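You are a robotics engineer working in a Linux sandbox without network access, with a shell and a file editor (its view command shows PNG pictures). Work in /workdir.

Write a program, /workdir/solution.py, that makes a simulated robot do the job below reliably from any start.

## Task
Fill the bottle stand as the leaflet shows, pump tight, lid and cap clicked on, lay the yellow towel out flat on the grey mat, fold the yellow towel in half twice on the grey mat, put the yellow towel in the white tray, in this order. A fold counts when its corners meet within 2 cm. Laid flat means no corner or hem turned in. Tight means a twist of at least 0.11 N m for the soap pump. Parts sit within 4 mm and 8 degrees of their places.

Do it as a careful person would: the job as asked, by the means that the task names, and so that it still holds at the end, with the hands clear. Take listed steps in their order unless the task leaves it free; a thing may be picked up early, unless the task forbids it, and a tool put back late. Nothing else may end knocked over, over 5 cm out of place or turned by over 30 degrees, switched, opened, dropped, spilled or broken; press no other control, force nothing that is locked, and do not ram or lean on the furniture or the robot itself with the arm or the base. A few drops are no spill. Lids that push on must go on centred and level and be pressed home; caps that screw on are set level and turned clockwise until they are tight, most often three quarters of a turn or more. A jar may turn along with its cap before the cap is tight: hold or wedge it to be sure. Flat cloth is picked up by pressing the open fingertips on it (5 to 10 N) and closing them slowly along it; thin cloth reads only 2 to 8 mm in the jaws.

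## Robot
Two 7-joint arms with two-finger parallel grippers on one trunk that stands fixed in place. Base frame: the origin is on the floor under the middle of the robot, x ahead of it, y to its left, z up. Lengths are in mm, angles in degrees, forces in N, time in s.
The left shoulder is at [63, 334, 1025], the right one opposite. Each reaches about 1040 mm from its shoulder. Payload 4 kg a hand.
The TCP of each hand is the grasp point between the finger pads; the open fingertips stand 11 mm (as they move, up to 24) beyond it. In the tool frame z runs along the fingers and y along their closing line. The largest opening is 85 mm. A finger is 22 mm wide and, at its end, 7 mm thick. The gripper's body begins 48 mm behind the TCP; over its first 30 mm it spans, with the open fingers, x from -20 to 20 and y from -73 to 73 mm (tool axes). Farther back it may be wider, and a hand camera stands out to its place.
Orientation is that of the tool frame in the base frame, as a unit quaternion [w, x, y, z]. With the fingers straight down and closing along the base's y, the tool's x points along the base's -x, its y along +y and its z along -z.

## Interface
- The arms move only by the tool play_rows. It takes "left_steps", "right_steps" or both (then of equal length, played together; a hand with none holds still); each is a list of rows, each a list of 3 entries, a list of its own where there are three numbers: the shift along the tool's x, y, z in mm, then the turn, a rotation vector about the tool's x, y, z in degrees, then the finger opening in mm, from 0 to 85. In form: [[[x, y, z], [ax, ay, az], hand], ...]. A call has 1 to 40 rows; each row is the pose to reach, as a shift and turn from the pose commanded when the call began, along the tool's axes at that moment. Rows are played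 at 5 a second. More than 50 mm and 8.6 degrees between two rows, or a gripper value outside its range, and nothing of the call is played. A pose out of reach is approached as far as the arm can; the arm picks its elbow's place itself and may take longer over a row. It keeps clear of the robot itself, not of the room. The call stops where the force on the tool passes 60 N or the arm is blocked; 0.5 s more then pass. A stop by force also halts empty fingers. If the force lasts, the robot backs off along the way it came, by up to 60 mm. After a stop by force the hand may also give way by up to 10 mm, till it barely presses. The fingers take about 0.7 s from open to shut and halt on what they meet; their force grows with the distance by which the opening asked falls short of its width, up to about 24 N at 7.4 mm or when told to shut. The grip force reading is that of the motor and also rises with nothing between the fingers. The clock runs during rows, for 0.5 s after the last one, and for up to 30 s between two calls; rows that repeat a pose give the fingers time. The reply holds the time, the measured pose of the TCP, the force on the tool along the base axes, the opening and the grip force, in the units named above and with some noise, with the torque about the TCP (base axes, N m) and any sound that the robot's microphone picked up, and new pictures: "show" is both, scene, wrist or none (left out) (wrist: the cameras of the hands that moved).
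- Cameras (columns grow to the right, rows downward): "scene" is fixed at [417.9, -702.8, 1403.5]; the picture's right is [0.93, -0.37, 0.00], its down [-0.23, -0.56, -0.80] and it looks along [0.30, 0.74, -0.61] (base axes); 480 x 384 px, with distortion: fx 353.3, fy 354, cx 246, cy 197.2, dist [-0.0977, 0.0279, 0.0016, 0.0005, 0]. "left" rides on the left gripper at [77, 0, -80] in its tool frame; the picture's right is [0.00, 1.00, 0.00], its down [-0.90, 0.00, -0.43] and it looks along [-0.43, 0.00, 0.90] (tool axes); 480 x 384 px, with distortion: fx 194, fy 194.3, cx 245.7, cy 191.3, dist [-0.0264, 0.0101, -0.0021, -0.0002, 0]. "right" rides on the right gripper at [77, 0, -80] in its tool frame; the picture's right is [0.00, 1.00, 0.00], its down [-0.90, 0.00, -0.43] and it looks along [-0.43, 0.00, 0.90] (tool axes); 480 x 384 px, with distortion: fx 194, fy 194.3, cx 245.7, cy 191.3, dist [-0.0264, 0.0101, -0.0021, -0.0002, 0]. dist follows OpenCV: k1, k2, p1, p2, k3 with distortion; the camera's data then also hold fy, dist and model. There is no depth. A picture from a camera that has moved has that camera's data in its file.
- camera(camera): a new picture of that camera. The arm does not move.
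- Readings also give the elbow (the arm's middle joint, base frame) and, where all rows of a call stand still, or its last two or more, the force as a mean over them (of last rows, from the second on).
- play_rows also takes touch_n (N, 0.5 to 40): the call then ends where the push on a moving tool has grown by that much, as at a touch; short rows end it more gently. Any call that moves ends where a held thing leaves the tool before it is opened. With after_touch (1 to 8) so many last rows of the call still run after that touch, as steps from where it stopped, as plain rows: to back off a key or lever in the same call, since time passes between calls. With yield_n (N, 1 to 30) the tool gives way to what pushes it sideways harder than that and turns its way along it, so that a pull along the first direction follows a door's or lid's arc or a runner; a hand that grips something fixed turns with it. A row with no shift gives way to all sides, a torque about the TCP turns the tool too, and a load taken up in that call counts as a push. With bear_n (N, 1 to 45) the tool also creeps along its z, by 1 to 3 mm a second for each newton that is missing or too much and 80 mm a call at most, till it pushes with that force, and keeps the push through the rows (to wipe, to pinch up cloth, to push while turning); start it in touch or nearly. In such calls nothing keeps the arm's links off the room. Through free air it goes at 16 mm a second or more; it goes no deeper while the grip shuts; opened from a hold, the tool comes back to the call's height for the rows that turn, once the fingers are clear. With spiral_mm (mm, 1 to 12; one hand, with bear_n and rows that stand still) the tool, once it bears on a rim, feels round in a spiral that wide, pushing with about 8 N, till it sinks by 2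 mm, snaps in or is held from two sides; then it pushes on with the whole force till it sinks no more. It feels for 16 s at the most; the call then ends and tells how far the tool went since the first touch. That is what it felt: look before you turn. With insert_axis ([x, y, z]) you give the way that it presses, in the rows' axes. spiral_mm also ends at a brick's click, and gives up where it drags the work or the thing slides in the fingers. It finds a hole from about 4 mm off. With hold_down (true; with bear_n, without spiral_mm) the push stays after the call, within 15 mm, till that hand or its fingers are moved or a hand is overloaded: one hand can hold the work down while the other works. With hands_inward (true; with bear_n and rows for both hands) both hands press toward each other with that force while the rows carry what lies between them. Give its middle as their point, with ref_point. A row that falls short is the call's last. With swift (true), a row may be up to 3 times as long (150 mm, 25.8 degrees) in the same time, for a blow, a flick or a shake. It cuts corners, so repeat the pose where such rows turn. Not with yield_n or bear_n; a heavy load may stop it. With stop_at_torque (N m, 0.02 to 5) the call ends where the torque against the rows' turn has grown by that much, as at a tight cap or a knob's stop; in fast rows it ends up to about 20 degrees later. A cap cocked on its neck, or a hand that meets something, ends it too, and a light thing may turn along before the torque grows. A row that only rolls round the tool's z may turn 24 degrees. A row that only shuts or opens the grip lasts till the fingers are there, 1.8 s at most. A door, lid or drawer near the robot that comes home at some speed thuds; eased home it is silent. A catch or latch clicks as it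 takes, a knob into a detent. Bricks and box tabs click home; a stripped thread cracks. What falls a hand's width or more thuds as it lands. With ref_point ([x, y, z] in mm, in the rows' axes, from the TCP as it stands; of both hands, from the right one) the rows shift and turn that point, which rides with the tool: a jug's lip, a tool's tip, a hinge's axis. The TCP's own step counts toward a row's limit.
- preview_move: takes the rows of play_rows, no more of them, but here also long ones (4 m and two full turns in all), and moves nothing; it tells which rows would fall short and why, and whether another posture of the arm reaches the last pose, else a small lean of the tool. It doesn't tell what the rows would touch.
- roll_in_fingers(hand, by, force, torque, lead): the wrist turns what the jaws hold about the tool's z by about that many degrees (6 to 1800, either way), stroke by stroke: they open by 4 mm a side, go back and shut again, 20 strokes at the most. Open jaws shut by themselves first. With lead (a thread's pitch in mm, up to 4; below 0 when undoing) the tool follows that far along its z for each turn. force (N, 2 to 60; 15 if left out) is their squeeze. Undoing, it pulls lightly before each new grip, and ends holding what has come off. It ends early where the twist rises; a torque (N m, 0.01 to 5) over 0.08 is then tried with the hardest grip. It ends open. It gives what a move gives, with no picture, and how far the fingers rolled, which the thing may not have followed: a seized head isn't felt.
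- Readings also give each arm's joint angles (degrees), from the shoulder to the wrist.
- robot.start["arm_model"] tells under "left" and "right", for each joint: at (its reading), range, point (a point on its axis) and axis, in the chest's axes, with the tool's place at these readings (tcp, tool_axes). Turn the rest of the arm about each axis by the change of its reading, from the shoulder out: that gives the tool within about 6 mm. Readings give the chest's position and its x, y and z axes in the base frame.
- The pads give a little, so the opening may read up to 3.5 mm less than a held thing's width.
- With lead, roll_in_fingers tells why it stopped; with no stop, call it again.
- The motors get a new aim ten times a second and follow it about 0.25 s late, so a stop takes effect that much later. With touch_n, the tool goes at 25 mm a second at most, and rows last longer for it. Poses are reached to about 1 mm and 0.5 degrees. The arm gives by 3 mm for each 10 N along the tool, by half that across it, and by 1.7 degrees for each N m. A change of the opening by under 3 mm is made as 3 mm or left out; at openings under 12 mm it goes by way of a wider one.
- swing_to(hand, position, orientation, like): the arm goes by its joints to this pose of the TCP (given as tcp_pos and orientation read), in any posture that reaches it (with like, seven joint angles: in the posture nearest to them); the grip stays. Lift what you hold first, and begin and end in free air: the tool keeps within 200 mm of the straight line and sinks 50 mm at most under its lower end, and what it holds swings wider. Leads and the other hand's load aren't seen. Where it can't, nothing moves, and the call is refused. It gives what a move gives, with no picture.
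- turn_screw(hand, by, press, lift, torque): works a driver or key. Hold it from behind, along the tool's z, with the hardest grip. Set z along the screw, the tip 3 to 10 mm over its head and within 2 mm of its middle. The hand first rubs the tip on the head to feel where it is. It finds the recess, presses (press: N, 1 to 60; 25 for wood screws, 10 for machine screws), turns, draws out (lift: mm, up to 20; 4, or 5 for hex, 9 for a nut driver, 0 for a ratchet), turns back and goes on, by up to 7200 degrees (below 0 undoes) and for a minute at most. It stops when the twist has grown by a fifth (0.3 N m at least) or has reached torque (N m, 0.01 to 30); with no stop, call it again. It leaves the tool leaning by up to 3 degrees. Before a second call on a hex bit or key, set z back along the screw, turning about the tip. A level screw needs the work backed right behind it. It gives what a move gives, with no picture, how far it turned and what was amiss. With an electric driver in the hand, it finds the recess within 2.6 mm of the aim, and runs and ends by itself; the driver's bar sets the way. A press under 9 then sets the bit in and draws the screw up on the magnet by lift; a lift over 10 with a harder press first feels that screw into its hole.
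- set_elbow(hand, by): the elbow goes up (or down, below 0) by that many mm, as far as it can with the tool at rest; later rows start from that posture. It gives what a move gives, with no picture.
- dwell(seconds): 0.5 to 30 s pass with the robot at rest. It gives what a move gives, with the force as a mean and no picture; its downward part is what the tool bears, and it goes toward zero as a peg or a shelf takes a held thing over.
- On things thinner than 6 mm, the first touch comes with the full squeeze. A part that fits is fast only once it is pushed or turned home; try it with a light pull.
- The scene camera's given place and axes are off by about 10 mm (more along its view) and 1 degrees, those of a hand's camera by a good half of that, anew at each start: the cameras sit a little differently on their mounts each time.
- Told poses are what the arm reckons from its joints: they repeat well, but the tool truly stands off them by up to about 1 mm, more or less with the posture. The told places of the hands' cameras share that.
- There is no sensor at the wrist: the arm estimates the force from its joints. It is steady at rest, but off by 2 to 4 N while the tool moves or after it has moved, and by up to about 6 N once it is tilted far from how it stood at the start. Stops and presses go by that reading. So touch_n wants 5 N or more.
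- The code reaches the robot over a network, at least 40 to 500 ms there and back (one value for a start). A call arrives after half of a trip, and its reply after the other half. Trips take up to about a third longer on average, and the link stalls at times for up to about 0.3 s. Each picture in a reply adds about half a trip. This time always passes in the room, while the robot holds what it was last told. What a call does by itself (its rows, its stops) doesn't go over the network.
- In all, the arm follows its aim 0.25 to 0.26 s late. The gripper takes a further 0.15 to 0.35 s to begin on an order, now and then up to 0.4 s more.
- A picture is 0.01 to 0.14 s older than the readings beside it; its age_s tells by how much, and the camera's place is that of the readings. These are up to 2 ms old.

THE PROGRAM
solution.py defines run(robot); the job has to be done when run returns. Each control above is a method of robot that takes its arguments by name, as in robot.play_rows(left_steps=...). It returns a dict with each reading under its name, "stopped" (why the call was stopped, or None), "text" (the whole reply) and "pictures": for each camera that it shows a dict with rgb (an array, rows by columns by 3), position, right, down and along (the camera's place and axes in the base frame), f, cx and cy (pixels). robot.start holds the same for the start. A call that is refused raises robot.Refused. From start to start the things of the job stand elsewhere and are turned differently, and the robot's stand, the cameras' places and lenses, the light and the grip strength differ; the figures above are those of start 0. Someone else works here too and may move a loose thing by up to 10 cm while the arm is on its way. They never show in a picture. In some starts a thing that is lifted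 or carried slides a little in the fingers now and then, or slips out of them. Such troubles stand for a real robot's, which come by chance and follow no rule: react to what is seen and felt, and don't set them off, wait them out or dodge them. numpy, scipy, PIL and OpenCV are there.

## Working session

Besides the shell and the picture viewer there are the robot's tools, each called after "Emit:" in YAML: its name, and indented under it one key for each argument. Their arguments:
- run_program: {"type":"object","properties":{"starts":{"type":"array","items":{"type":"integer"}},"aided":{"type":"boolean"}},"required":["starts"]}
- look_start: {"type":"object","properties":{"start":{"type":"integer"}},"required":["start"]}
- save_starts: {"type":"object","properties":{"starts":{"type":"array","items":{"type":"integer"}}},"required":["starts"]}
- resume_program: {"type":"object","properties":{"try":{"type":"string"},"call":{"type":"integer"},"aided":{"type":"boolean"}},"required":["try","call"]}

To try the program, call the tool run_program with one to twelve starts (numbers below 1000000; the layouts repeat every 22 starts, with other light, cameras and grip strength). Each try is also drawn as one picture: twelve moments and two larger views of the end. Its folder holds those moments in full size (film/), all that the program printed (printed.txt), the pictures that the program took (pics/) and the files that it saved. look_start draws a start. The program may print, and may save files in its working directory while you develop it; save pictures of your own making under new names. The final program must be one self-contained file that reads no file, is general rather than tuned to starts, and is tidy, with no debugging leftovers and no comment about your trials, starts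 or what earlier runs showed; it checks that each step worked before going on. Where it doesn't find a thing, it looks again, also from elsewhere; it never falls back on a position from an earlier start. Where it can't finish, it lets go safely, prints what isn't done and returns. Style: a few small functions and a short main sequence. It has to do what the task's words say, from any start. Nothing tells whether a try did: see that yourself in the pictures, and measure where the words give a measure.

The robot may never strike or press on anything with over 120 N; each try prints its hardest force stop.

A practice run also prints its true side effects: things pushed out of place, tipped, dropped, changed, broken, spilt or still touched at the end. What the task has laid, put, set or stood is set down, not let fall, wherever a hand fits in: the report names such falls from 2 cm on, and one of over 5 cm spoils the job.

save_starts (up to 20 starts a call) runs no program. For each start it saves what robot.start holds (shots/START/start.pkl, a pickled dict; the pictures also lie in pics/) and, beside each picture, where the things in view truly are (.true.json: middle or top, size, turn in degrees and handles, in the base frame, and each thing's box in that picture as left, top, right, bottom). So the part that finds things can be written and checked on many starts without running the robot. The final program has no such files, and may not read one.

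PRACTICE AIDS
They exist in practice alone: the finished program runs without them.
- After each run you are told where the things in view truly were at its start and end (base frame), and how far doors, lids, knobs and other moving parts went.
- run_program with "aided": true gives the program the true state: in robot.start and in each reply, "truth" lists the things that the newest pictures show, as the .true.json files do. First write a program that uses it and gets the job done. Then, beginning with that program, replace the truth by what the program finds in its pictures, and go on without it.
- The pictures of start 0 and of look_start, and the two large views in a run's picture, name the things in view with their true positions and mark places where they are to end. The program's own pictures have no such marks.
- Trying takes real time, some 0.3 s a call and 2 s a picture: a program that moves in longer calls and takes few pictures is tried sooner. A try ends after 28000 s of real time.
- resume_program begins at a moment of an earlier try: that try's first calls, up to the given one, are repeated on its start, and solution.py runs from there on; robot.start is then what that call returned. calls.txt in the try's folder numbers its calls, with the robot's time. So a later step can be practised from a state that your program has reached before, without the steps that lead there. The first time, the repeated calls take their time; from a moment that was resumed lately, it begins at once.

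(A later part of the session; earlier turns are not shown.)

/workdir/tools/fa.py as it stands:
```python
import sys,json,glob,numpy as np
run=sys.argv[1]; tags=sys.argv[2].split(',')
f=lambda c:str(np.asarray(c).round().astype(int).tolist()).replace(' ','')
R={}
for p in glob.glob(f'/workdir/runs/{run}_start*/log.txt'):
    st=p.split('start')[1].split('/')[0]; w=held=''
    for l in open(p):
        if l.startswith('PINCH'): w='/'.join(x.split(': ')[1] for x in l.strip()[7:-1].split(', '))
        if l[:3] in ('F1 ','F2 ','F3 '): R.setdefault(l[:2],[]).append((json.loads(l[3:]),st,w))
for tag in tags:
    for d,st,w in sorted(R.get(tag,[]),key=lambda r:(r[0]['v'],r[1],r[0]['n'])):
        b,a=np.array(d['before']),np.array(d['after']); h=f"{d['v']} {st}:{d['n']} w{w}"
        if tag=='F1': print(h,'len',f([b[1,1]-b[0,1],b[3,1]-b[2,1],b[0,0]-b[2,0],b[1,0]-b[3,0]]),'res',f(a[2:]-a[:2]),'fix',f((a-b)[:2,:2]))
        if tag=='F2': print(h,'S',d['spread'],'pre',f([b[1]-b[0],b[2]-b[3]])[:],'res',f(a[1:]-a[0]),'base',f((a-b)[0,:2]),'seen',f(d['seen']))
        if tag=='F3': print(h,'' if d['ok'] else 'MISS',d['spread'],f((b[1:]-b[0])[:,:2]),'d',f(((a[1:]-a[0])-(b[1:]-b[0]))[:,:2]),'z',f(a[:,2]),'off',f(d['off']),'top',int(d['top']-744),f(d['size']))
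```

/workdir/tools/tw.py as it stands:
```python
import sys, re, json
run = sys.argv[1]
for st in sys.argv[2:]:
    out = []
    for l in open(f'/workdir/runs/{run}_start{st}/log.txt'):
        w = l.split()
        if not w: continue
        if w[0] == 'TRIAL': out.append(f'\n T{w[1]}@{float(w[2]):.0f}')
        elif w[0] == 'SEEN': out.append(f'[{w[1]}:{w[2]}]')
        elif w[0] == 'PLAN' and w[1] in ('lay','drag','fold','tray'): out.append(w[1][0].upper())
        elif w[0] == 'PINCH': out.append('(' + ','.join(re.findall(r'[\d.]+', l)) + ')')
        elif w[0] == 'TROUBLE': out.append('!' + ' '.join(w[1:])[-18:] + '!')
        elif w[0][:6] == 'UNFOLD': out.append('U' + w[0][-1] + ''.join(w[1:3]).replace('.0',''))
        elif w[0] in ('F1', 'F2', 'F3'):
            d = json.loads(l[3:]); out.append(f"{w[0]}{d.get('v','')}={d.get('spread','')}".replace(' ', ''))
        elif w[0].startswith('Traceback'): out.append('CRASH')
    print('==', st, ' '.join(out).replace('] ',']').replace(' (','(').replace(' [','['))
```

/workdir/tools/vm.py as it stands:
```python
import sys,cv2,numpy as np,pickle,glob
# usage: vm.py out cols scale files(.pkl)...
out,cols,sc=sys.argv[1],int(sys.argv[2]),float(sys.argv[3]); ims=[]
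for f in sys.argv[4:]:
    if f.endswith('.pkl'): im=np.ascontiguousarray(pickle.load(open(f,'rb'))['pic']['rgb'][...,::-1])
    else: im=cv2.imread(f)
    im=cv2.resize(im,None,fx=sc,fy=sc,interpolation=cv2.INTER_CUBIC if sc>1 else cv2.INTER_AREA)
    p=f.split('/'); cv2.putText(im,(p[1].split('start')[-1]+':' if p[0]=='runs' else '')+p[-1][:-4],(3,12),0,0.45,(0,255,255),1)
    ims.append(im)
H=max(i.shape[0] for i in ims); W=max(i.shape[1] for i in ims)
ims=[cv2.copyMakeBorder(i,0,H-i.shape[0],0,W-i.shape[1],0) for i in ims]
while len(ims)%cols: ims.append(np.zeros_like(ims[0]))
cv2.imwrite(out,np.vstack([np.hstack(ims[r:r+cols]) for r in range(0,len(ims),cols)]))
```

Emit:
run_program:
  starts: [3,10,13,18,21,5,8,16,25,32,35,54]
  aided: true

```text
start 3: the program ran to its end; ended at 187 s after 97 calls; force stops 0; side effects: none; picture: runs/026_start3/film.png
truly, at the start (base frame, mm): soap bottle middle [681.0, 643.0, 791.0], turned 97.0 degrees; freshener jar middle [547.0, 464.0, 767.0], turned 97.0 degrees; gargle bottle middle [639.0, 309.0, 784.0], turned -121.0 degrees; soap pump middle [632.0, 415.0, 752.0], turned -64.0 degrees; vented lid middle [557.0, 321.0, 749.0], turned -113.0 degrees; dosing cap middle [671.0, 530.0, 752.0], turned 136.0 degrees; yellow towel middle [937.0, -196.0, 757.0], its own corners [[906.0, -217.0, 743.0], [943.0, -298.0, 744.0], [1008.0, -88.0, 743.0], [791.0, -118.0, 744.0]], 40% lying open; grey mat top [715.0, 90.0, 744.0], turned -90.0 degrees; white tray top [637.0, -268.0, 744.0], turned -94.0 degrees; pump holder middle [658.0, 411.0, 791.0], turned -93.0 degrees; white tray middle [637.0, -268.0, 752.0], turned -94.0 degrees; bottle stand middle [760.0, 413.0, 753.0], turned -90.0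 degrees
truly, at the end (base frame, mm): soap bottle middle [681.0, 643.0, 791.0], turned 97.0 degrees; freshener jar middle [547.0, 464.0, 767.0], turned 97.0 degrees; gargle bottle middle [639.0, 309.0, 784.0], turned -121.0 degrees; soap pump middle [632.0, 415.0, 752.0], turned -64.0 degrees; vented lid middle [557.0, 321.0, 749.0], turned -113.0 degrees; dosing cap middle [671.0, 530.0, 752.0], turned 136.0 degrees; yellow towel middle [779.0, 16.0, 759.0], its own corners [[850.0, -57.0, 761.0], [852.0, -58.0, 747.0], [848.0, 31.0, 772.0], [849.0, 26.0, 785.0]], 24% lying open; grey mat top [715.0, 90.0, 744.0], turned -90.0 degrees; white tray top [637.0, -268.0, 744.0], turned -94.0 degrees; white tray middle [637.0, -268.0, 752.0], turned -94.0 degrees; pump holder middle [658.0, 411.0, 791.0], turned -93.0 degrees

start 10: the program ran to its end; ended at 193 s after 98 calls; force stops 0; side effects: none; picture: runs/026_start10/film.png
truly, at the start (base frame, mm): soap bottle middle [694.0, 632.0, 791.0], turned -168.0 degrees; freshener jar middle [594.0, 623.0, 767.0], turned -23.0 degrees; gargle bottle middle [660.0, 328.0, 784.0], turned -90.0 degrees; soap pump middle [653.0, 480.0, 752.0], turned 164.0 degrees; vented lid middle [560.0, 431.0, 749.0], turned -89.0 degrees; dosing cap middle [572.0, 360.0, 752.0], turned 174.0 degrees; yellow towel middle [917.0, -198.0, 759.0], its own corners [[884.0, -223.0, 743.0], [926.0, -299.0, 743.0], [996.0, -85.0, 745.0], [785.0, -95.0, 749.0]], 37% lying open; grey mat top [715.0, 90.0, 744.0], turned -90.0 degrees; white tray top [645.0, -245.0, 744.0], turned -90.0 degrees; white tray middle [645.0, -245.0, 752.0], turned -90.0 degrees; pump holder middle [652.0, 395.0, 791.0], turned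 -86.0 degrees
truly, at the end (base frame, mm): soap bottle middle [694.0, 632.0, 791.0], turned -168.0 degrees; freshener jar middle [594.0, 623.0, 767.0], turned -23.0 degrees; gargle bottle middle [660.0, 328.0, 784.0], turned -90.0 degrees; soap pump middle [653.0, 480.0, 752.0], turned 164.0 degrees; vented lid middle [560.0, 431.0, 749.0], turned -89.0 degrees; dosing cap middle [572.0, 360.0, 752.0], turned 174.0 degrees; yellow towel middle [801.0, 12.0, 759.0], its own corners [[873.0, -56.0, 762.0], [868.0, -59.0, 747.0], [868.0, 24.0, 773.0], [870.0, 23.0, 783.0]], 25% lying open; grey mat top [715.0, 90.0, 744.0], turned -90.0 degrees; white tray top [645.0, -245.0, 744.0], turned -90.0 degrees; white tray middle [645.0, -245.0, 752.0], turned -90.0 degrees; pump holder middle [652.0, 395.0, 791.0], turned -86.0 degrees

start 13: the program ran to its end; ended at 202 s after 96 calls; force stops 0; side effects: none; picture: runs/026_start13/film.png
truly, at the start (base frame, mm): soap bottle middle [733.0, 566.0, 791.0], turned 163.0 degrees; freshener jar middle [637.0, 527.0, 767.0], turned -73.0 degrees; gargle bottle middle [529.0, 321.0, 784.0], turned -83.0 degrees; soap pump middle [633.0, 380.0, 752.0], turned 160.0 degrees; vented lid middle [535.0, 403.0, 749.0], turned -63.0 degrees; dosing cap middle [544.0, 491.0, 752.0], turned -68.0 degrees; yellow towel middle [917.0, -174.0, 758.0], its own corners [[895.0, -190.0, 743.0], [928.0, -275.0, 745.0], [980.0, -52.0, 745.0], [783.0, -84.0, 747.0]], 37% lying open; grey mat top [715.0, 90.0, 744.0], turned -90.0 degrees; white tray top [634.0, -249.0, 744.0], turned -87.0 degrees; white tray middle [634.0, -249.0, 752.0], turned -87.0 degrees; pump holder middle [672.0, 355.0, 791.0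], turned -96.0 degrees
truly, at the end (base frame, mm): soap bottle middle [733.0, 566.0, 791.0], turned 163.0 degrees; freshener jar middle [637.0, 527.0, 767.0], turned -73.0 degrees; gargle bottle middle [529.0, 321.0, 784.0], turned -83.0 degrees; soap pump middle [633.0, 380.0, 752.0], turned 160.0 degrees; vented lid middle [535.0, 403.0, 749.0], turned -63.0 degrees; dosing cap middle [544.0, 491.0, 752.0], turned -68.0 degrees; yellow towel middle [778.0, 4.0, 759.0], its own corners [[851.0, -65.0, 756.0], [849.0, -68.0, 747.0], [853.0, -1.0, 778.0], [854.0, -8.0, 786.0]], 25% lying open; grey mat top [715.0, 90.0, 744.0], turned -90.0 degrees; white tray top [634.0, -249.0, 744.0], turned -87.0 degrees; white tray middle [634.0, -249.0, 752.0], turned -87.0 degrees; pump holder middle [672.0, 355.0, 791.0], turned -96.0 degrees

start 18: the program ran to its end; ended at 186 s after 83 calls; force stops 0; side effects: none; picture: runs/026_start18/film.png
truly, at the start (base frame, mm): soap bottle middle [870.0, -208.0, 791.0], turned 21.0 degrees; freshener jar middle [721.0, -88.0, 767.0], turned 125.0 degrees; gargle bottle middle [628.0, -300.0, 784.0], turned -141.0 degrees; soap pump middle [662.0, -124.0, 752.0], turned -132.0 degrees; vented lid middle [548.0, -178.0, 749.0], turned -21.0 degrees; dosing cap middle [583.0, -250.0, 752.0], turned -177.0 degrees; yellow towel middle [468.0, -842.0, 758.0], its own corners [[424.0, -835.0, 743.0], [402.0, -918.0, 743.0], [593.0, -803.0, 743.0], [414.0, -684.0, 749.0]], 41% lying open; grey mat top [499.0, -513.0, 744.0], turned -135.0 degrees; white tray top [182.0, -719.0, 744.0], turned -138.0 degrees; pump holder middle [679.0, -192.0, 791.0], turned -140.0 degrees; white tray middle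 [182.0, -719.0, 752.0], turned -138.0 degrees
truly, at the end (base frame, mm): soap bottle middle [870.0, -208.0, 791.0], turned 21.0 degrees; freshener jar middle [721.0, -88.0, 767.0], turned 125.0 degrees; gargle bottle middle [628.0, -300.0, 784.0], turned -141.0 degrees; soap pump middle [662.0, -124.0, 752.0], turned -132.0 degrees; vented lid middle [548.0, -178.0, 749.0], turned -21.0 degrees; dosing cap middle [583.0, -250.0, 752.0], turned -177.0 degrees; yellow towel middle [384.0, -491.0, 759.0], its own corners [[286.0, -496.0, 747.0], [348.0, -559.0, 771.0], [333.0, -548.0, 782.0], [277.0, -488.0, 756.0]], 24% lying open; grey mat top [499.0, -513.0, 744.0], turned -135.0 degrees; white tray top [182.0, -719.0, 744.0], turned -138.0 degrees; white tray middle [182.0, -719.0, 752.0], turned -138.0 degrees

start 21: the program ran to its end; ended at 250 s after 118 calls; force stops 0; side effects: none; picture: runs/026_start21/film.png
truly, at the start (base frame, mm): soap bottle middle [703.0, -115.0, 791.0], turned 159.0 degrees; freshener jar middle [627.0, -170.0, 767.0], turned -114.0 degrees; gargle bottle middle [905.0, -186.0, 784.0], turned -131.0 degrees; soap pump middle [739.0, -181.0, 752.0], turned 41.0 degrees; vented lid middle [635.0, -296.0, 749.0], turned -168.0 degrees; dosing cap middle [577.0, -244.0, 752.0], turned 150.0 degrees; yellow towel middle [436.0, -889.0, 759.0], its own corners [[386.0, -865.0, 743.0], [368.0, -952.0, 743.0], [582.0, -913.0, 745.0], [446.0, -743.0, 743.0]], 36% lying open; grey mat top [499.0, -513.0, 744.0], turned -135.0 degrees; white tray top [197.0, -708.0, 744.0], turned -137.0 degrees
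truly, at the end (base frame, mm): soap bottle middle [703.0, -115.0, 791.0], turned 159.0 degrees; freshener jar middle [627.0, -170.0, 767.0], turned -114.0 degrees; gargle bottle middle [905.0, -186.0, 784.0], turned -131.0 degrees; soap pump middle [739.0, -181.0, 752.0], turned 41.0 degrees; vented lid middle [635.0, -296.0, 749.0], turned -168.0 degrees; dosing cap middle [577.0, -244.0, 752.0], turned 150.0 degrees; yellow towel middle [204.0, -720.0, 757.0], its own corners [[178.0, -757.0, 748.0], [104.0, -718.0, 755.0], [102.0, -714.0, 749.0], [116.0, -732.0, 747.0]], 27% lying open; grey mat top [499.0, -513.0, 744.0], turned -135.0 degrees; white tray top [197.0, -708.0, 744.0], turned -137.0 degrees; white tray middle [197.0, -708.0, 752.0], turned -137.0 degrees

start 5: the program ran to its end; ended at 314 s after 149 calls; force stops 0; side effects: none; picture: runs/026_start5/film.png
truly, at the start (base frame, mm): soap bottle middle [637.0, 380.0, 791.0], turned 61.0 degrees; freshener jar middle [591.0, 291.0, 767.0], turned -81.0 degrees; gargle bottle middle [621.0, 130.0, 784.0], turned -76.0 degrees; soap pump middle [508.0, 372.0, 752.0], turned 103.0 degrees; vented lid middle [541.0, 189.0, 749.0], turned -83.0 degrees; dosing cap middle [539.0, 113.0, 752.0], turned -142.0 degrees; yellow towel middle [944.0, -442.0, 759.0], its own corners [[912.0, -443.0, 743.0], [939.0, -536.0, 743.0], [1068.0, -354.0, 744.0], [847.0, -320.0, 744.0]], 39% lying open; grey mat top [715.0, -110.0, 744.0], turned -90.0 degrees; white tray top [626.0, -435.0, 744.0], turned -91.0 degrees; pump holder middle [655.0, 210.0, 791.0], turned -90.0 degrees; white tray middle [626.0, -435.0, 752.0], turned -91.0 degrees; bottle stand middle [760.0, 213.0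, 753.0], turned -90.0 degrees
truly, at the end (base frame, mm): soap bottle middle [637.0, 380.0, 791.0], turned 61.0 degrees; freshener jar middle [591.0, 291.0, 767.0], turned -81.0 degrees; gargle bottle middle [621.0, 130.0, 784.0], turned -76.0 degrees; soap pump middle [508.0, 372.0, 752.0], turned 103.0 degrees; vented lid middle [541.0, 189.0, 749.0], turned -83.0 degrees; dosing cap middle [539.0, 113.0, 752.0], turned -142.0 degrees; yellow towel middle [602.0, -419.0, 760.0], its own corners [[635.0, -459.0, 750.0], [662.0, -404.0, 747.0], [678.0, -498.0, 747.0], [638.0, -463.0, 746.0]], 27% lying open; grey mat top [715.0, -110.0, 744.0], turned -90.0 degrees; white tray top [626.0, -435.0, 744.0], turned -91.0 degrees; white tray middle [626.0, -435.0, 752.0], turned -91.0 degrees

start 8: the program ran to its end; ended at 255 s after 114 calls; force stops 0; side effects: none; picture: runs/026_start8/film.png
truly, at the start (base frame, mm): soap bottle middle [655.0, 498.0, 791.0], turned -90.0 degrees; freshener jar middle [569.0, 585.0, 767.0], turned -96.0 degrees; gargle bottle middle [630.0, 341.0, 784.0], turned -102.0 degrees; soap pump middle [487.0, 556.0, 752.0], turned 155.0 degrees; vented lid middle [567.0, 498.0, 749.0], turned -141.0 degrees; dosing cap middle [536.0, 361.0, 752.0], turned -123.0 degrees; yellow towel middle [943.0, -196.0, 760.0], its own corners [[909.0, -218.0, 743.0], [985.0, -288.0, 743.0], [978.0, -51.0, 744.0], [808.0, -168.0, 743.0]], 35% lying open; grey mat top [715.0, 90.0, 744.0], turned -90.0 degrees; white tray top [637.0, -283.0, 744.0], turned -88.0 degrees; white tray middle [637.0, -283.0, 752.0], turned -88.0 degrees
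truly, at the end (base frame, mm): soap bottle middle [655.0, 498.0, 791.0], turned -90.0 degrees; freshener jar middle [569.0, 585.0, 767.0], turned -96.0 degrees; gargle bottle middle [630.0, 341.0, 784.0], turned -102.0 degrees; soap pump middle [487.0, 556.0, 752.0], turned 155.0 degrees; vented lid middle [567.0, 498.0, 749.0], turned -141.0 degrees; dosing cap middle [536.0, 361.0, 752.0], turned -123.0 degrees; yellow towel middle [773.0, -11.0, 759.0], its own corners [[854.0, -21.0, 785.0], [840.0, -85.0, 758.0], [841.0, -80.0, 752.0], [845.0, -4.0, 775.0]], 24% lying open; grey mat top [715.0, 90.0, 744.0], turned -90.0 degrees; white tray top [637.0, -283.0, 744.0], turned -88.0 degrees; white tray middle [637.0, -283.0, 752.0], turned -88.0 degrees; pump holder middle [655.0, 410.0, 791.0], turned -90.0 degrees

start 16: the program ran to its end; ended at 258 s after 131 calls; force stops 0; side effects: none; picture: runs/026_start16/film.png
truly, at the start (base frame, mm): soap bottle middle [646.0, 610.0, 791.0], turned -53.0 degrees; freshener jar middle [560.0, 464.0, 767.0], turned -85.0 degrees; gargle bottle middle [682.0, 491.0, 784.0], turned -82.0 degrees; soap pump middle [649.0, 333.0, 759.0], turned 47.0 degrees; vented lid middle [544.0, 585.0, 749.0], turned -47.0 degrees; dosing cap middle [534.0, 382.0, 752.0], turned -116.0 degrees; yellow towel middle [901.0, -219.0, 758.0], its own corners [[878.0, -246.0, 743.0], [927.0, -320.0, 744.0], [959.0, -92.0, 745.0], [749.0, -146.0, 744.0]], 36% lying open; grey mat top [715.0, 90.0, 744.0], turned -90.0 degrees; white tray top [625.0, -278.0, 744.0], turned -89.0 degrees; pump holder middle [655.0, 410.0, 791.0], turned -90.0 degrees; bottle stand middle [760.0, 413.0, 753.0], turned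 -90.0 degrees; white tray middle [625.0, -278.0, 752.0], turned -89.0 degrees
truly, at the end (base frame, mm): soap bottle middle [646.0, 610.0, 791.0], turned -53.0 degrees; freshener jar middle [560.0, 464.0, 767.0], turned -85.0 degrees; gargle bottle middle [682.0, 491.0, 784.0], turned -82.0 degrees; soap pump middle [649.0, 333.0, 759.0], turned 47.0 degrees; vented lid middle [544.0, 585.0, 749.0], turned -47.0 degrees; dosing cap middle [534.0, 382.0, 752.0], turned -116.0 degrees; yellow towel middle [766.0, -19.0, 759.0], its own corners [[835.0, -89.0, 754.0], [830.0, -87.0, 747.0], [833.0, -24.0, 782.0], [837.0, -42.0, 782.0]], 23% lying open; grey mat top [715.0, 90.0, 744.0], turned -90.0 degrees; white tray top [625.0, -278.0, 744.0], turned -89.0 degrees; white tray middle [625.0, -278.0, 752.0], turned -89.0 degrees; pump holder middle [655.0, 410.0, 791.0], turned -90.0 degrees

start 25: the program ran to its end; ended at 186 s after 97 calls; force stops 0; side effects: none; picture: runs/026_start25/film.png
truly, at the start (base frame, mm): soap bottle middle [681.0, 643.0, 791.0], turned 97.0 degrees; freshener jar middle [547.0, 464.0, 767.0], turned 97.0 degrees; gargle bottle middle [639.0, 309.0, 784.0], turned -121.0 degrees; soap pump middle [632.0, 415.0, 752.0], turned -64.0 degrees; vented lid middle [557.0, 321.0, 749.0], turned -113.0 degrees; dosing cap middle [671.0, 530.0, 752.0], turned 136.0 degrees; yellow towel middle [937.0, -196.0, 757.0], its own corners [[906.0, -217.0, 743.0], [943.0, -298.0, 744.0], [1008.0, -88.0, 743.0], [791.0, -118.0, 744.0]], 40% lying open; grey mat top [715.0, 90.0, 744.0], turned -90.0 degrees; white tray top [637.0, -268.0, 744.0], turned -94.0 degrees; white tray middle [637.0, -268.0,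 752.0], turned -94.0 degrees; pump holder middle [658.0, 411.0, 791.0], turned -93.0 degrees; bottle stand middle [760.0, 413.0, 753.0], turned -90.0 degrees
truly, at the end (base frame, mm): soap bottle middle [681.0, 643.0, 791.0], turned 97.0 degrees; freshener jar middle [547.0, 464.0, 767.0], turned 97.0 degrees; gargle bottle middle [639.0, 309.0, 784.0], turned -121.0 degrees; soap pump middle [632.0, 415.0, 752.0], turned -64.0 degrees; vented lid middle [557.0, 321.0, 749.0], turned -113.0 degrees; dosing cap middle [671.0, 530.0, 752.0], turned 136.0 degrees; yellow towel middle [782.0, 13.0, 759.0], its own corners [[846.0, -63.0, 759.0], [850.0, -64.0, 747.0], [865.0, 14.0, 770.0], [854.0, 12.0, 783.0]], 25% lying open; grey mat top [715.0, 90.0, 744.0], turned -90.0 degrees; white tray top [637.0, -268.0, 744.0], turned -94.0 degrees; white tray middle [637.0, -268.0, 752.0], turned -94.0 degrees; pump holder middle [658.0, 411.0, 791.0], turned -93.0 degrees

start 32: the program ran to its end; ended at 177 s after 80 calls; force stops 0; side effects: hand towel is still touched; picture: runs/026_start32/film.png
truly, at the start (base frame, mm): soap bottle middle [694.0, 632.0, 791.0], turned -168.0 degrees; freshener jar middle [594.0, 623.0, 767.0], turned -23.0 degrees; gargle bottle middle [660.0, 328.0, 784.0], turned -90.0 degrees; soap pump middle [653.0, 480.0, 752.0], turned 164.0 degrees; vented lid middle [560.0, 431.0, 749.0], turned -89.0 degrees; dosing cap middle [572.0, 360.0, 752.0], turned 174.0 degrees; yellow towel middle [917.0, -198.0, 759.0], its own corners [[884.0, -223.0, 743.0], [926.0, -299.0, 743.0], [996.0, -85.0, 745.0], [785.0, -95.0, 749.0]], 37% lying open; grey mat top [715.0, 90.0, 744.0], turned -90.0 degrees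; white tray top [645.0, -245.0, 744.0], turned -90.0 degrees; white tray middle [645.0, -245.0, 752.0], turned -90.0 degrees; pump holder middle [652.0, 395.0, 791.0], turned -86.0 degrees; bottle stand middle [760.0, 413.0, 753.0], turned -90.0 degrees
truly, at the end (base frame, mm): soap bottle middle [694.0, 632.0, 791.0], turned -168.0 degrees; freshener jar middle [594.0, 623.0, 767.0], turned -23.0 degrees; gargle bottle middle [660.0, 328.0, 784.0], turned -90.0 degrees; soap pump middle [653.0, 480.0, 752.0], turned 164.0 degrees; vented lid middle [560.0, 431.0, 749.0], turned -89.0 degrees; dosing cap middle [572.0, 360.0, 752.0], turned 174.0 degrees; yellow towel middle [596.0, 34.0, 843.0], its own corners [[566.0, 5.0, 964.0], [670.0, 64.0, 921.0], [751.0, 109.0, 749.0], [462.0, 103.0, 730.0]], 30% lying open; grey mat top [715.0, 90.0, 744.0], turned -90.0 degrees; white tray top [645.0, -245.0, 744.0], turned -90.0 degrees; white tray middle [645.0, -245.0, 752.0], turned -90.0 degrees; pump holder middle [652.0, 395.0, 791.0], turned -86.0 degrees; bottle stand middle [760.0, 413.0, 753.0], turned -90.0 degrees

start 35: the program ran to its end; ended at 59 s after 26 calls; force stops 0; side effects: none; picture: runs/026_start35/film.png
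truly, at the start (base frame, mm): soap bottle middle [732.0, 566.0, 791.0], turned 163.0 degrees; freshener jar middle [636.0, 527.0, 767.0], turned -73.0 degrees; gargle bottle middle [529.0, 321.0, 784.0], turned -83.0 degrees; soap pump middle [633.0, 380.0, 752.0], turned 160.0 degrees; vented lid middle [535.0, 403.0, 749.0], turned -63.0 degrees; dosing cap middle [544.0, 491.0, 752.0], turned -68.0 degrees; yellow towel middle [917.0, -173.0, 758.0], its own corners [[895.0, -190.0, 743.0], [928.0, -275.0, 745.0], [980.0, -51.0, 745.0], [783.0, -84.0, 747.0]], 37% lying open; grey mat top [715.0, 90.0, 744.0], turned -90.0 degrees; white tray top [634.0, -249.0, 744.0], turned -87.0 degrees; pump holder middle [672.0, 355.0, 791.0], turned -96.0 degrees; white tray middle [634.0, -249.0, 752.0], turned -87.0 degrees
truly, at the end (base frame, mm): soap bottle middle [732.0, 566.0, 791.0], turned 163.0 degrees; gargle bottle middle [529.0, 321.0, 784.0], turned -83.0 degrees; soap pump middle [633.0, 380.0, 752.0], turned 160.0 degrees; vented lid middle [535.0, 403.0, 749.0], turned -63.0 degrees; dosing cap middle [544.0, 491.0, 752.0], turned -68.0 degrees; yellow towel middle [917.0, -173.0, 758.0], its own corners [[895.0, -190.0, 743.0], [928.0, -275.0, 745.0], [980.0, -51.0, 745.0], [783.0, -84.0, 747.0]], 37% lying open; grey mat top [715.0, 90.0, 744.0], turned -90.0 degrees; white tray top [634.0, -249.0, 744.0], turned -87.0 degrees; pump holder middle [672.0, 355.0, 791.0], turned -96.0 degrees; bottle stand middle [760.0, 413.0, 753.0], turned -90.0 degrees; white tray middle [634.0, -249.0, 752.0], turned -87.0 degrees

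start 54: the program ran to its end; ended at 216 s after 97 calls; force stops 0; side effects: none; picture: runs/026_start54/film.png
truly, at the start (base frame, mm): soap bottle middle [695.0, 632.0, 791.0], turned -168.0 degrees; freshener jar middle [594.0, 623.0, 767.0], turned -24.0 degrees; gargle bottle middle [660.0, 328.0, 784.0], turned -90.0 degrees; soap pump middle [653.0, 480.0, 752.0], turned 164.0 degrees; vented lid middle [560.0, 431.0, 749.0], turned -89.0 degrees; dosing cap middle [572.0, 360.0, 752.0], turned 174.0 degrees; yellow towel middle [917.0, -198.0, 759.0], its own corners [[883.0, -223.0, 743.0], [926.0, -299.0, 743.0], [996.0, -85.0, 745.0], [785.0, -95.0, 749.0]], 37% lying open; grey mat top [715.0, 90.0, 744.0], turned -90.0 degrees; white tray top [645.0, -245.0, 744.0], turned -90.0 degrees; white tray middle [645.0, -245.0, 752.0], turned -90.0 degrees
truly, at the end (base frame, mm): soap bottle middle [695.0, 632.0, 791.0], turned -168.0 degrees; freshener jar middle [594.0, 623.0, 767.0], turned -24.0 degrees; gargle bottle middle [660.0, 328.0, 784.0], turned -90.0 degrees; soap pump middle [653.0, 480.0, 752.0], turned 164.0 degrees; vented lid middle [560.0, 431.0, 749.0], turned -89.0 degrees; dosing cap middle [572.0, 360.0, 752.0], turned 174.0 degrees; yellow towel middle [806.0, 13.0, 759.0], its own corners [[884.0, -51.0, 756.0], [874.0, -55.0, 747.0], [879.0, 27.0, 777.0], [875.0, 19.0, 786.0]], 24% lying open; grey mat top [715.0, 90.0, 744.0], turned -90.0 degrees; white tray top [645.0, -245.0, 744.0], turned -90.0 degrees; white tray middle [645.0, -245.0, 752.0], turned -90.0 degrees; pump holder middle [652.0, 395.0, 791.0], turned -86.0 degrees
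```

```bash
cd /workdir; python3 tools/tw.py 026 3 10 13 18 21 5 8 16 25 32 35 54 | tr -d '\n' | sed 's/==/\n==/g'; echo; python3 tools/fa.py 026 F1,F2,F3 | sed 's/ seen.*//'; tail -12 runs/026_start35/log.txt | cut -c1-260;  tail -12 runs/026_start32/log.txt | cut -c1-300; grep PHASE runs/026_start{3,13,21,5}/log.txt | tr '\n' ' ' | sed 's/runs.026_//g; s/.log.txt:PHASE//g'
```

```text
== 3  T1@76[39:0.4]D(3.8)[51:0.96]F(3.8,3.8)[76:0.51]F1B= F(7.7)[94:0.24]F2Q=89
== 10  T1@78[39:0.37]D(4.0)[51:0.97]F(4.8,4.4)[77:0.5]F1A= F(8.4)[95:0.25]F2R=83
== 13  T1@82[39:0.37]D(6.5)[51:0.97]F(6.5,4.3)[75:0.5]F1B= F(9.2)[93:0.25]F2P=67
== 18  T1@54[25:0.41]D(4.3)[36:0.95]F(5.5,4.0)[61:0.51]F1A= F(8.4)[81:0.24]F2Q=100
== 21  T1@64[29:0.36]D(4.3)[40:0.96]F(2.3,3.9)[68:0.52]F1B= F(8.2)[88:0.29]F2R=37 T(15.6)[111:0.27]F3C01=[37,87]
== 5  T1@84[39:0.39]D(4.3)[50:0.78]L(6.5,4.9)[67:1.0]F(6.8,4.3)[92:0.52]F1A= F(4.9) !layer of the towel![109:0.5]F(6.8)[127:0.28]F2P=21 T(13.7)[145:0.27]F3D01=[21,95]
== 8  T1@82[39:0.35]D(4.1)[51:0.75]L(6.4,4.3)[68:0.99]F(4.3,4.3)[93:0.51]F1B= F(8.8)[112:0.24]F2Q=81
== 16  T1@78[39:0.36]D(3.8)[51:0.84]L(3.8,3.8)[68:1.0]F(4.5,3.8)[93:0.51]F1A= F(3.8) !layer of the towel![110:0.5]F(7.3)[129:0.23]F2R=65
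== 25  T1@77[39:0.4]D(4.5)[51:0.96]F(4.5,3.9)[76:0.51]F1B= F(7.6)[94:0.25]F2P=79
== 32  T1@77[39:0.37]D(4.4)[51:0.92]L !e arm finds no way![67:0.92]L(3.2,3.2) CRASH
== 35 CRASH
== 54  T1@85[39:0.37]D(4.3)[51:0.97]F(5.0,6.3)[76:0.5]F1A= F(8.9)[94:0.24]F2P=82
A 10:77 w4.8/4.4 len [311,307,292,287] res [[-1,2,15],[5,-3,14]] fix [[0,0],[4,-1]]
A 16:93 w4.5/3.8 len [314,310,289,295] res [[5,8,14],[4,2,15]] fix [[1,-2],[2,-1]]
A 18:61 w5.5/4.0 len [290,286,314,297] res [[1,8,11],[-1,13,12]] fix [[3,0],[2,-2]]
A 5:92 w6.8/4.3 len [316,313,292,289] res [[3,13,17],[0,8,14]] fix [[-1,0],[6,-2]]
A 54:76 w5.0/6.3 len [312,307,292,288] res [[5,6,15],[9,-3,10]] fix [[-1,-1],[3,-1]]
B 13:75 w6.5/4.3 len [308,313,292,288] res [[-3,4,14],[-2,-4,20]] fix [[0,0],[4,-1]]
B 21:68 w2.3/3.9 len [290,286,312,300] res [[6,17,8],[-6,17,3]] fix [[0,-2],[11,-3]]
B 25:76 w4.5/3.9 len [313,302,291,289] res [[-2,5,15],[-7,-2,18]] fix [[1,0],[5,-2]]
B 3:76 w3.8/3.8 len [314,304,290,289] res [[0,3,15],[-6,-2,21]] fix [[1,1],[5,-2]]
B 8:93 w4.3/4.3 len [293,291,312,304] res [[10,12,13],[-1,5,6]] fix [[-1,0],[1,0]]
P 13:96 w9.2 S 67 pre [[-4,-2,20],[4,-3,14]] res [[-3,3,9],[-60,10,39],[-67,9,31]] base [1,-1]
P 25:97 w7.6 S 79 pre [[-2,-7,18],[5,-2,15]] res [[-1,-4,12],[-75,8,36],[-77,19,23]] base [3,-2]
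P 5:129 w6.8 S 21 pre [[8,0,14],[26,1,6]] res [[8,1,5],[19,10,6],[6,9,15]] base [0,0]
P 54:97 w8.9 S 82 pre [[-3,9,10],[7,4,15]] res [[-2,11,9],[-72,14,39],[-80,20,30]] base [3,-2]
Q 18:83 w8.4 S 100 pre [[13,0,12],[8,3,11]] res [[12,1,9],[-70,1,35],[-89,-3,24]] base [1,1]
Q 3:97 w7.7 S 89 pre [[-2,-6,21],[2,0,15]] res [[-1,-2,14],[-84,3,38],[-89,2,25]] base [2,0]
Q 8:114 w8.8 S 81 pre [[5,-1,6],[11,10,13]] res [[5,0,6],[-60,8,33],[-76,-3,23]] base [0,1]
R 10:98 w8.4 S 83 pre [[-2,5,14],[2,-2,15]] res [[-2,6,15],[-81,14,36],[-82,12,26]] base [4,-2]
R 16:131 w7.3 S 65 pre [[2,4,15],[2,1,6]] res [[2,5,7],[-45,5,35],[-63,0,35]] base [1,1]
R 21:90 w8.2 S 37 pre [[17,-4,3],[16,8,8]] res [[16,-6,0],[36,-7,2],[31,-7,9]] base [1,1]
C01 21:115 w15.6  [37, 87] [[16,-6],[36,-7],[32,-7]] d [[45,32],[48,31],[48,32]] z [4,3,5,11] off [-4,-13] top 33 [138,145,151,129]
D01 5:149 w13.7  [21, 95] [[8,1],[19,10],[6,9]] d [[49,-23],[42,-29],[86,15]] z [3,6,2,3] off [-24,16] top 50 [154,158,153,106]
    try: job(robot, rig)
         ~~~^^^^^^^^^^^^
  File "solution.py", line 1842, in job
    mat, B = begin(robot, rig)
             ~~~~~^^^^^^^^^^^^
  File "solution.py", line 1735, in begin
    views += calibrate(hand, mat); rig.fly(hand, *hand.rest, 85, mat.p[2] + 190)
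             ~~~~~~~~~^^^^^^^^^^^
  File "solution.py", line 682, in calibrate
    raise Trouble("the mat's edges are not to be seen")
<run_path>.Trouble: the mat's edges are not to be seen

  File "solution.py", line 308, in play
    self.reply = self.robot.play_rows(**rows, **options)
                 ~~~~~~~~~~~~~~~~~~~~^^^^^^^^^^^^^^^^^^^
  File "solution.py", line 1695, in call
    r = getattr(s._r, name)(**kw)
           ~~~~~~~~~~~~^^
Refused: row 1 steps farther than a row can; nothing moved

start3 pinched 67 start3 carried 69 start3 pinched 85 start3 carried 87 start3 opened 89 start13 pinched 66 start13 carried 68 start13 pinched 84 start13 carried 86 start13 opened 88 start21 pinched 56 start21 carried 58 start21 pinched 77 start21 carried 79 start21 opened 81 start21 pinched 97 start21 carried 99 start5 pinched 83 start5 carried 85 start5 pinched 101 start5 carried 102 start5 opened 104 start5 pinched 118 start5 carried 120 start5 opened 122 start5 pinched 136 start5 carried 138 
```

```bash
cd /workdir && python3 tools/vm.py viz/a.png 4 0.8 $(for a in 3:085 3:087 3:089 3:094 13:084 13:086 13:088 13:093 21:077 21:079 21:081 21:088 5:118 5:120 5:122 5:127; do ls runs/026_start${a%:*}/v/${a#*:}_*.pkl; done)
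```

```text
(no output)
```

View /workdir/viz/a.png

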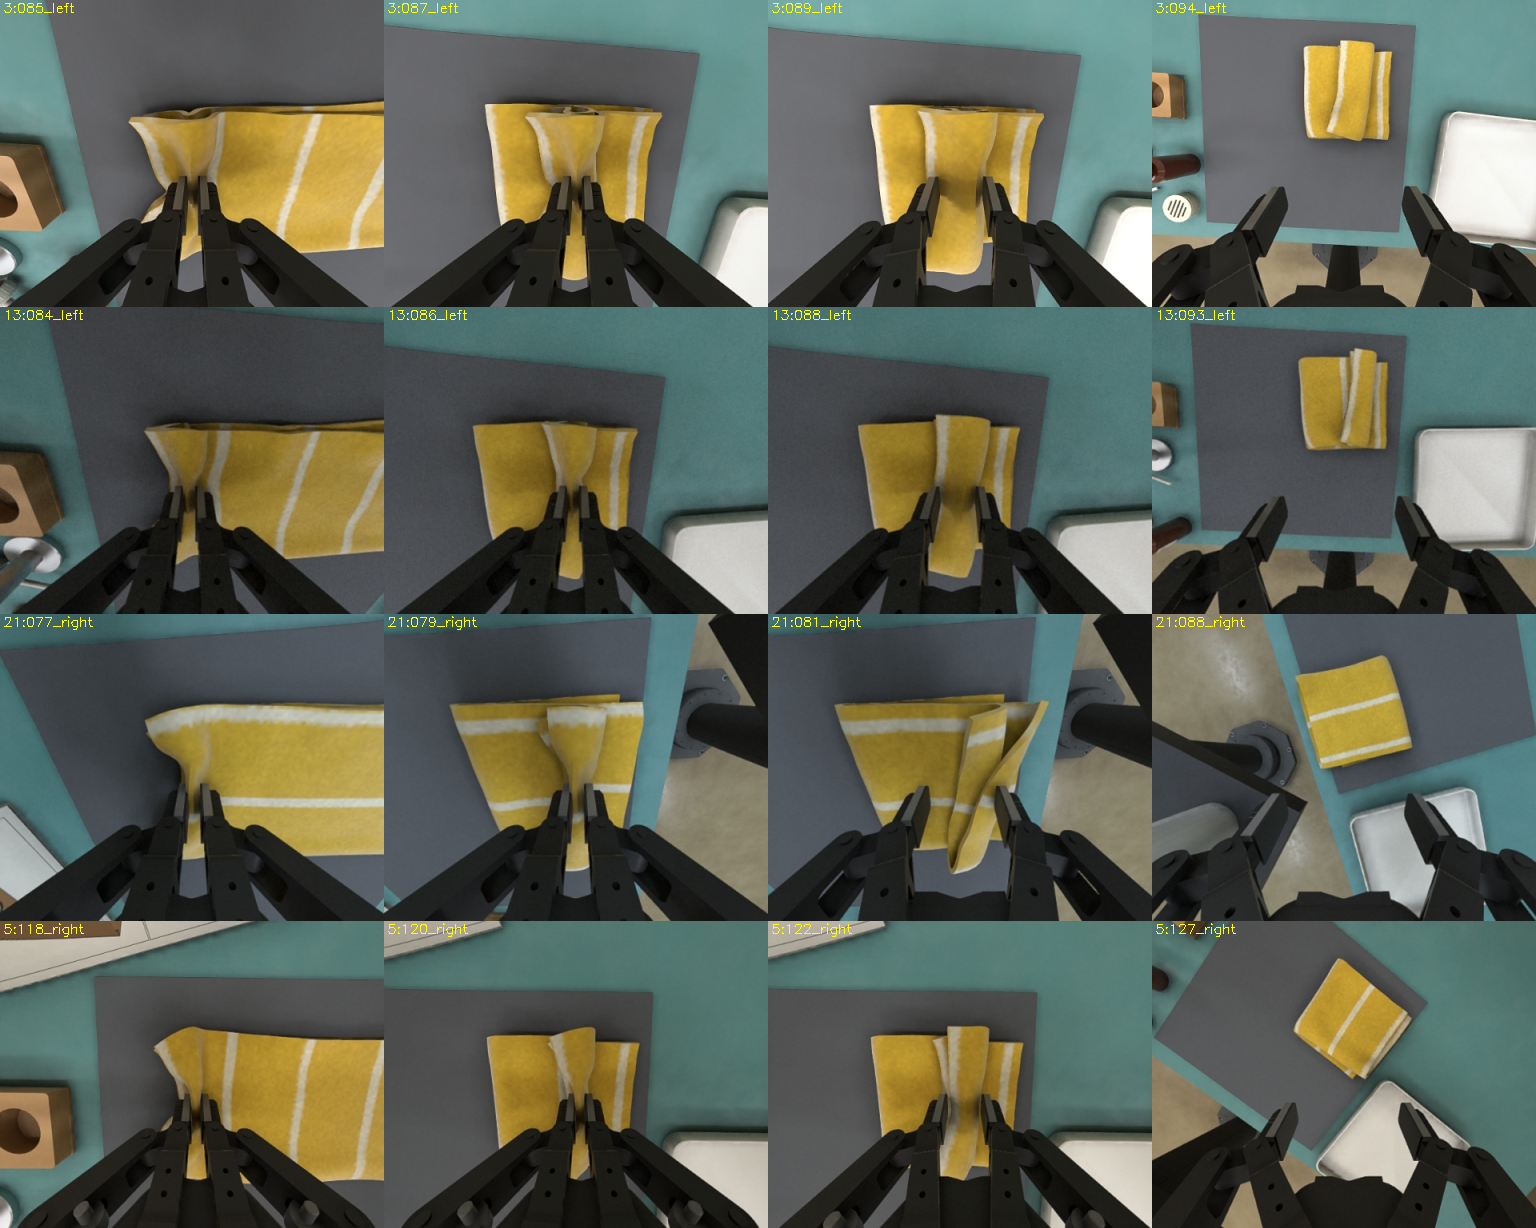

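```bash
cd /workdir && python3 tools/vm.py viz/a.png 4 0.8 $(for a in 5:136 5:138 5:145 5:148 21:097 21:099 21:111 21:114 35:020 35:022 35:024 35:026; do ls runs/026_start${a%:*}/v/${a#*:}_*.pkl; done); grep -E "^#" runs/026_start32/log.txt | tail -34 | grep -v "camera {" | sed -E 's/ gf=[0-9.]+//g; s/ Tz=[-0-9.]+//g; s/rt=[0-9]+ //; s/; the commanded.*//; s/.insert_axis.: \[[^]]*\]//; s/ F=\[[^]]*\]//g' | cut -c1-260; grep -E "^PLAN|REFUSED|File" runs/026_start32/log.txt | cut -c1-200; grep -n "def calibrate" -A42 dev/m_view.py; grep -E "^MAT" runs/026_start35/log.txt
```

```text
#42 t=90.1 play_rows {'bear_n': 8, } | r n=5 p=[821.7, -109.8, 771.1] w=4.4 q=[14, 73, -10, 32, 10, 59, -3]
#43 t=91.3 play_rows {} | r n=3 p=[820.4, -110.5, 781.3] w=4.4 q=[14, 73, -10, 32, 10, 60, -3]
#44 t=95.7 play_rows {} | r n=19 p=[583.7, 204.4, 776.9] w=4.4 q=[44, 75, -9, 24, 9, 75, -20]
#45 t=97.7 play_rows {} | r n=5 p=[584.2, 204.0, 777.3] w=44.5 q=[44, 75, -9, 24, 9, 75, -20]
#46 t=99.1 play_rows {} | r n=4 p=[583.3, 204.1, 846.4] w=44.5 q=[44, 69, -9, 25, 9, 78, -20]
#47 t=103.0 play_rows {'swift': True} | r n=15 p=[387.4, -564.7, 1036.8] w=85.1 q=[-19, 7, 19, 102, -3, 61, 4]
#48 t=105.7 play_rows {'swift': True} | l n=10 p=[628.4, 167.1, 973.7] w=85.1 q=[14, 30, 8, 83, -21, 53, 51]
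#50 t=108.1 play_rows {'swift': True} | l n=7 p=[588.2, 64.7, 971.8] w=85.1 q=[68, 43, 65, 84, -36, 59, -8]
#52 t=114.1 play_rows {'swift': True} | l n=11 p=[391.3, 556.7, 1034.7] w=85.1 q=[29, 16, 81, 104, -20, 65, 22]
#53 t=117.9 play_rows {'swift': True} | l n=12 p=[815.0, 220.3, 816.4] w=44.1 q=[12, 72, 36, 27, -43, 77, 48]
#54 t=122.3 play_rows {'swift': True} | r n=15 p=[562.4, 202.6, 919.1] w=44.5 q=[44, 60, 4, 32, -13, 79, -127] >> right hand out of reach, approached as far as the arm can: row 12 (row 12: the arm would meet the other arm; short by 17.0 mm and 1.0 degrees)
#55 t=123.8 play_rows {} | r n=2 p=[562.1, 202.1, 930.2] w=44.5 q=[44, 59, 4, 32, -13, 79, -127] >> right hand out of reach, approached as far as the arm can: row 1 (row 1: the arm would meet the other arm; short by 16.0 mm and 1.0 degrees)
#56 t=128.6 play_rows {} | r n=20 p=[384.8, -564.1, 1037.8] w=44.5 q=[-18, 6, 20, 102, -3, 62, 4]
#57 t=129.6 play_rows {} | r n=2 p=[389.7, -562.8, 1084.8] w=44.5 q=[-18, 5, 20, 95, -2, 70, 2]
#58 t=130.7 play_rows {} | r n=2 p=[387.8, -564.3, 1135.0] w=44.5 q=[-18, 4, 20, 87, -2, 79, 2]
#59 t=131.9 play_rows {} | r n=2 p=[388.4, -564.9, 1183.6] w=44.5 q=[-18, 5, 20, 77, -2, 88, 3]
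#60 t=132.7 play_rows {} | l n=1 p=[814.8, 220.4, 814.1] w=44.1 q=[12, 73, 36, 27, -43, 77, 48] | r n=1 p=[388.2, -565.1, 1181.7] w=44.5 q=[-18, 5, 20, 77, -2, 88, 3]
#61 t=134.3 play_rows {} | l n=5 p=[814.9, 220.4, 814.4] w=44.1 q=[12, 73, 36, 27, -43, 77, 48] | r n=5 p=[388.3, -565.2, 1181.6] w=44.5 q=[-18, 5, 20, 77, -2, 88, 3]
#62 t=135.7 play_rows {} | l n=4 p=[814.9, 219.7, 883.6] w=44.1 q=[12, 68, 38, 26, -44, 81, 47] | r n=4 p=[387.9, -565.4, 1251.9] w=44.5 q=[-19, 8, 21, 61, -4, 102, 4]
#63 t=137.6 play_rows {'swift': True} | r n=6 p=[388.9, -563.7, 1034.4] w=85.1 q=[-19, 7, 20, 102, -3, 61, 4]
#64 t=140.2 play_rows {'swift': True} | l n=6 p=[630.3, 180.6, 973.1] w=85.1 q=[31, 34, 38, 84, -41, 60, 65]
#66 t=142.6 play_rows {'swift': True} | l n=7 p=[594.5, 76.4, 971.9] w=85.1 q=[72, 57, 90, 84, -59, 73, 7]
#68 t=147.3 play_rows {'swift': True} | l n=10 p=[390.7, 556.2, 1034.7] w=85.1 q=[32, 26, 94, 104, -32, 71, 35]
#69 t=151.8 play_rows {'swift': True} | r n=19 p=[631.8, -53.5, 815.5] w=44.1 q=[11, 62, -38, 58, 35, 70, 136]
#70 t=155.8 play_rows {'swift': True} | l n=14 p=[830.7, -37.8, 818.1] w=44.1 q=[30, 77, 51, 24, -66, 64, 38]
#71 t=157.1 play_rows {} | l n=3 p=[828.6, -37.3, 773.7] w=44.1 q=[31, 80, 49, 28, -66, 59, 41] | r n=3 p=[633.0, -54.3, 773.7] w=44.1 q=[11, 65, -37, 59, 37, 66, 135]
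#72 t=159.7 play_rows {'bear_n': 8, } | r n=10 p=[634.0, -32.0, 775.9] w=3.2 q=[14, 66, -37, 56, 36, 68, 134]
#73 t=166.1 play_rows {'bear_n': 8, } | l n=5 p=[828.1, -39.2, 772.7] w=6.5 q=[31, 80, 48, 27, -66, 60, 40]
#74 t=167.8 play_rows {} | l n=3 p=[826.3, -38.1, 780.2] w=3.2 q=[30, 79, 48, 27, -66, 60, 40] | r n=3 p=[634.3, -33.0, 785.7] w=3.2 q=[14, 65, -37, 56, 36, 69, 134]
#75 t=176.5 play_rows {} | l n=40 p=[675.4, 68.1, 978.0] w=3.6 q=[36, 59, 59, 36, -51, 97, -5] | r n=40 p=[550.8, -25.5, 981.0] w=3.6 q=[36, 38, 10, 64, -7, 76, -68]
PLAN drag 1.14 0.29 [[787.0, -93.0]] [('right', 16, False, [584.0, 203.0, 778.0])]
PLAN lay 2.42 0.2 [[836.0, 249.0], [538.0, 241.0]] [('left', -43, False, [576.0, 203.0, 775.0]), ('right', -88, False, [576.0, -43.0, 775.0])]
REFUSED swing_to it found no way there; nothing moved
REFUSED swing_to it found no way there; nothing moved
REFUSED swing_to it found no way there; nothing moved
REFUSED swing_to it found no way there; nothing moved
PLAN lay 1.91 0.06 [[616.0, -68.0], [857.0, -64.0]] [('right', -180, True, [810.0, -18.0, 775.0]), ('left', -45, False, [827.0, 181.0, 776.0])]
REFUSED play_rows row 1 steps farther than a row can; nothing moved
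  File "solution.py", line 1726, in run
  File "solution.py", line 1843, in job
  File "solution.py", line 1789, in towel_trials
  File "solution.py", line 1533, in flatten
  File "solution.py", line 1493, in lay
  File "solution.py", line 1423, in carry
  File "solution.py", line 334, in follow
  File "solution.py", line 308, in play
  File "solution.py", line 1695, in call
MAT [714.7  89.1 743.1] -0.02 [-4.8, 2.56, 5.82, -0.24, -0.2, 0.04] [1.02, 0.99, 0.98]ls: cannot access 'runs/026_start5/v/148_*.pkl': No such file or directory
ls: cannot access 'runs/026_start21/v/114_*.pkl': No such file or directory
```

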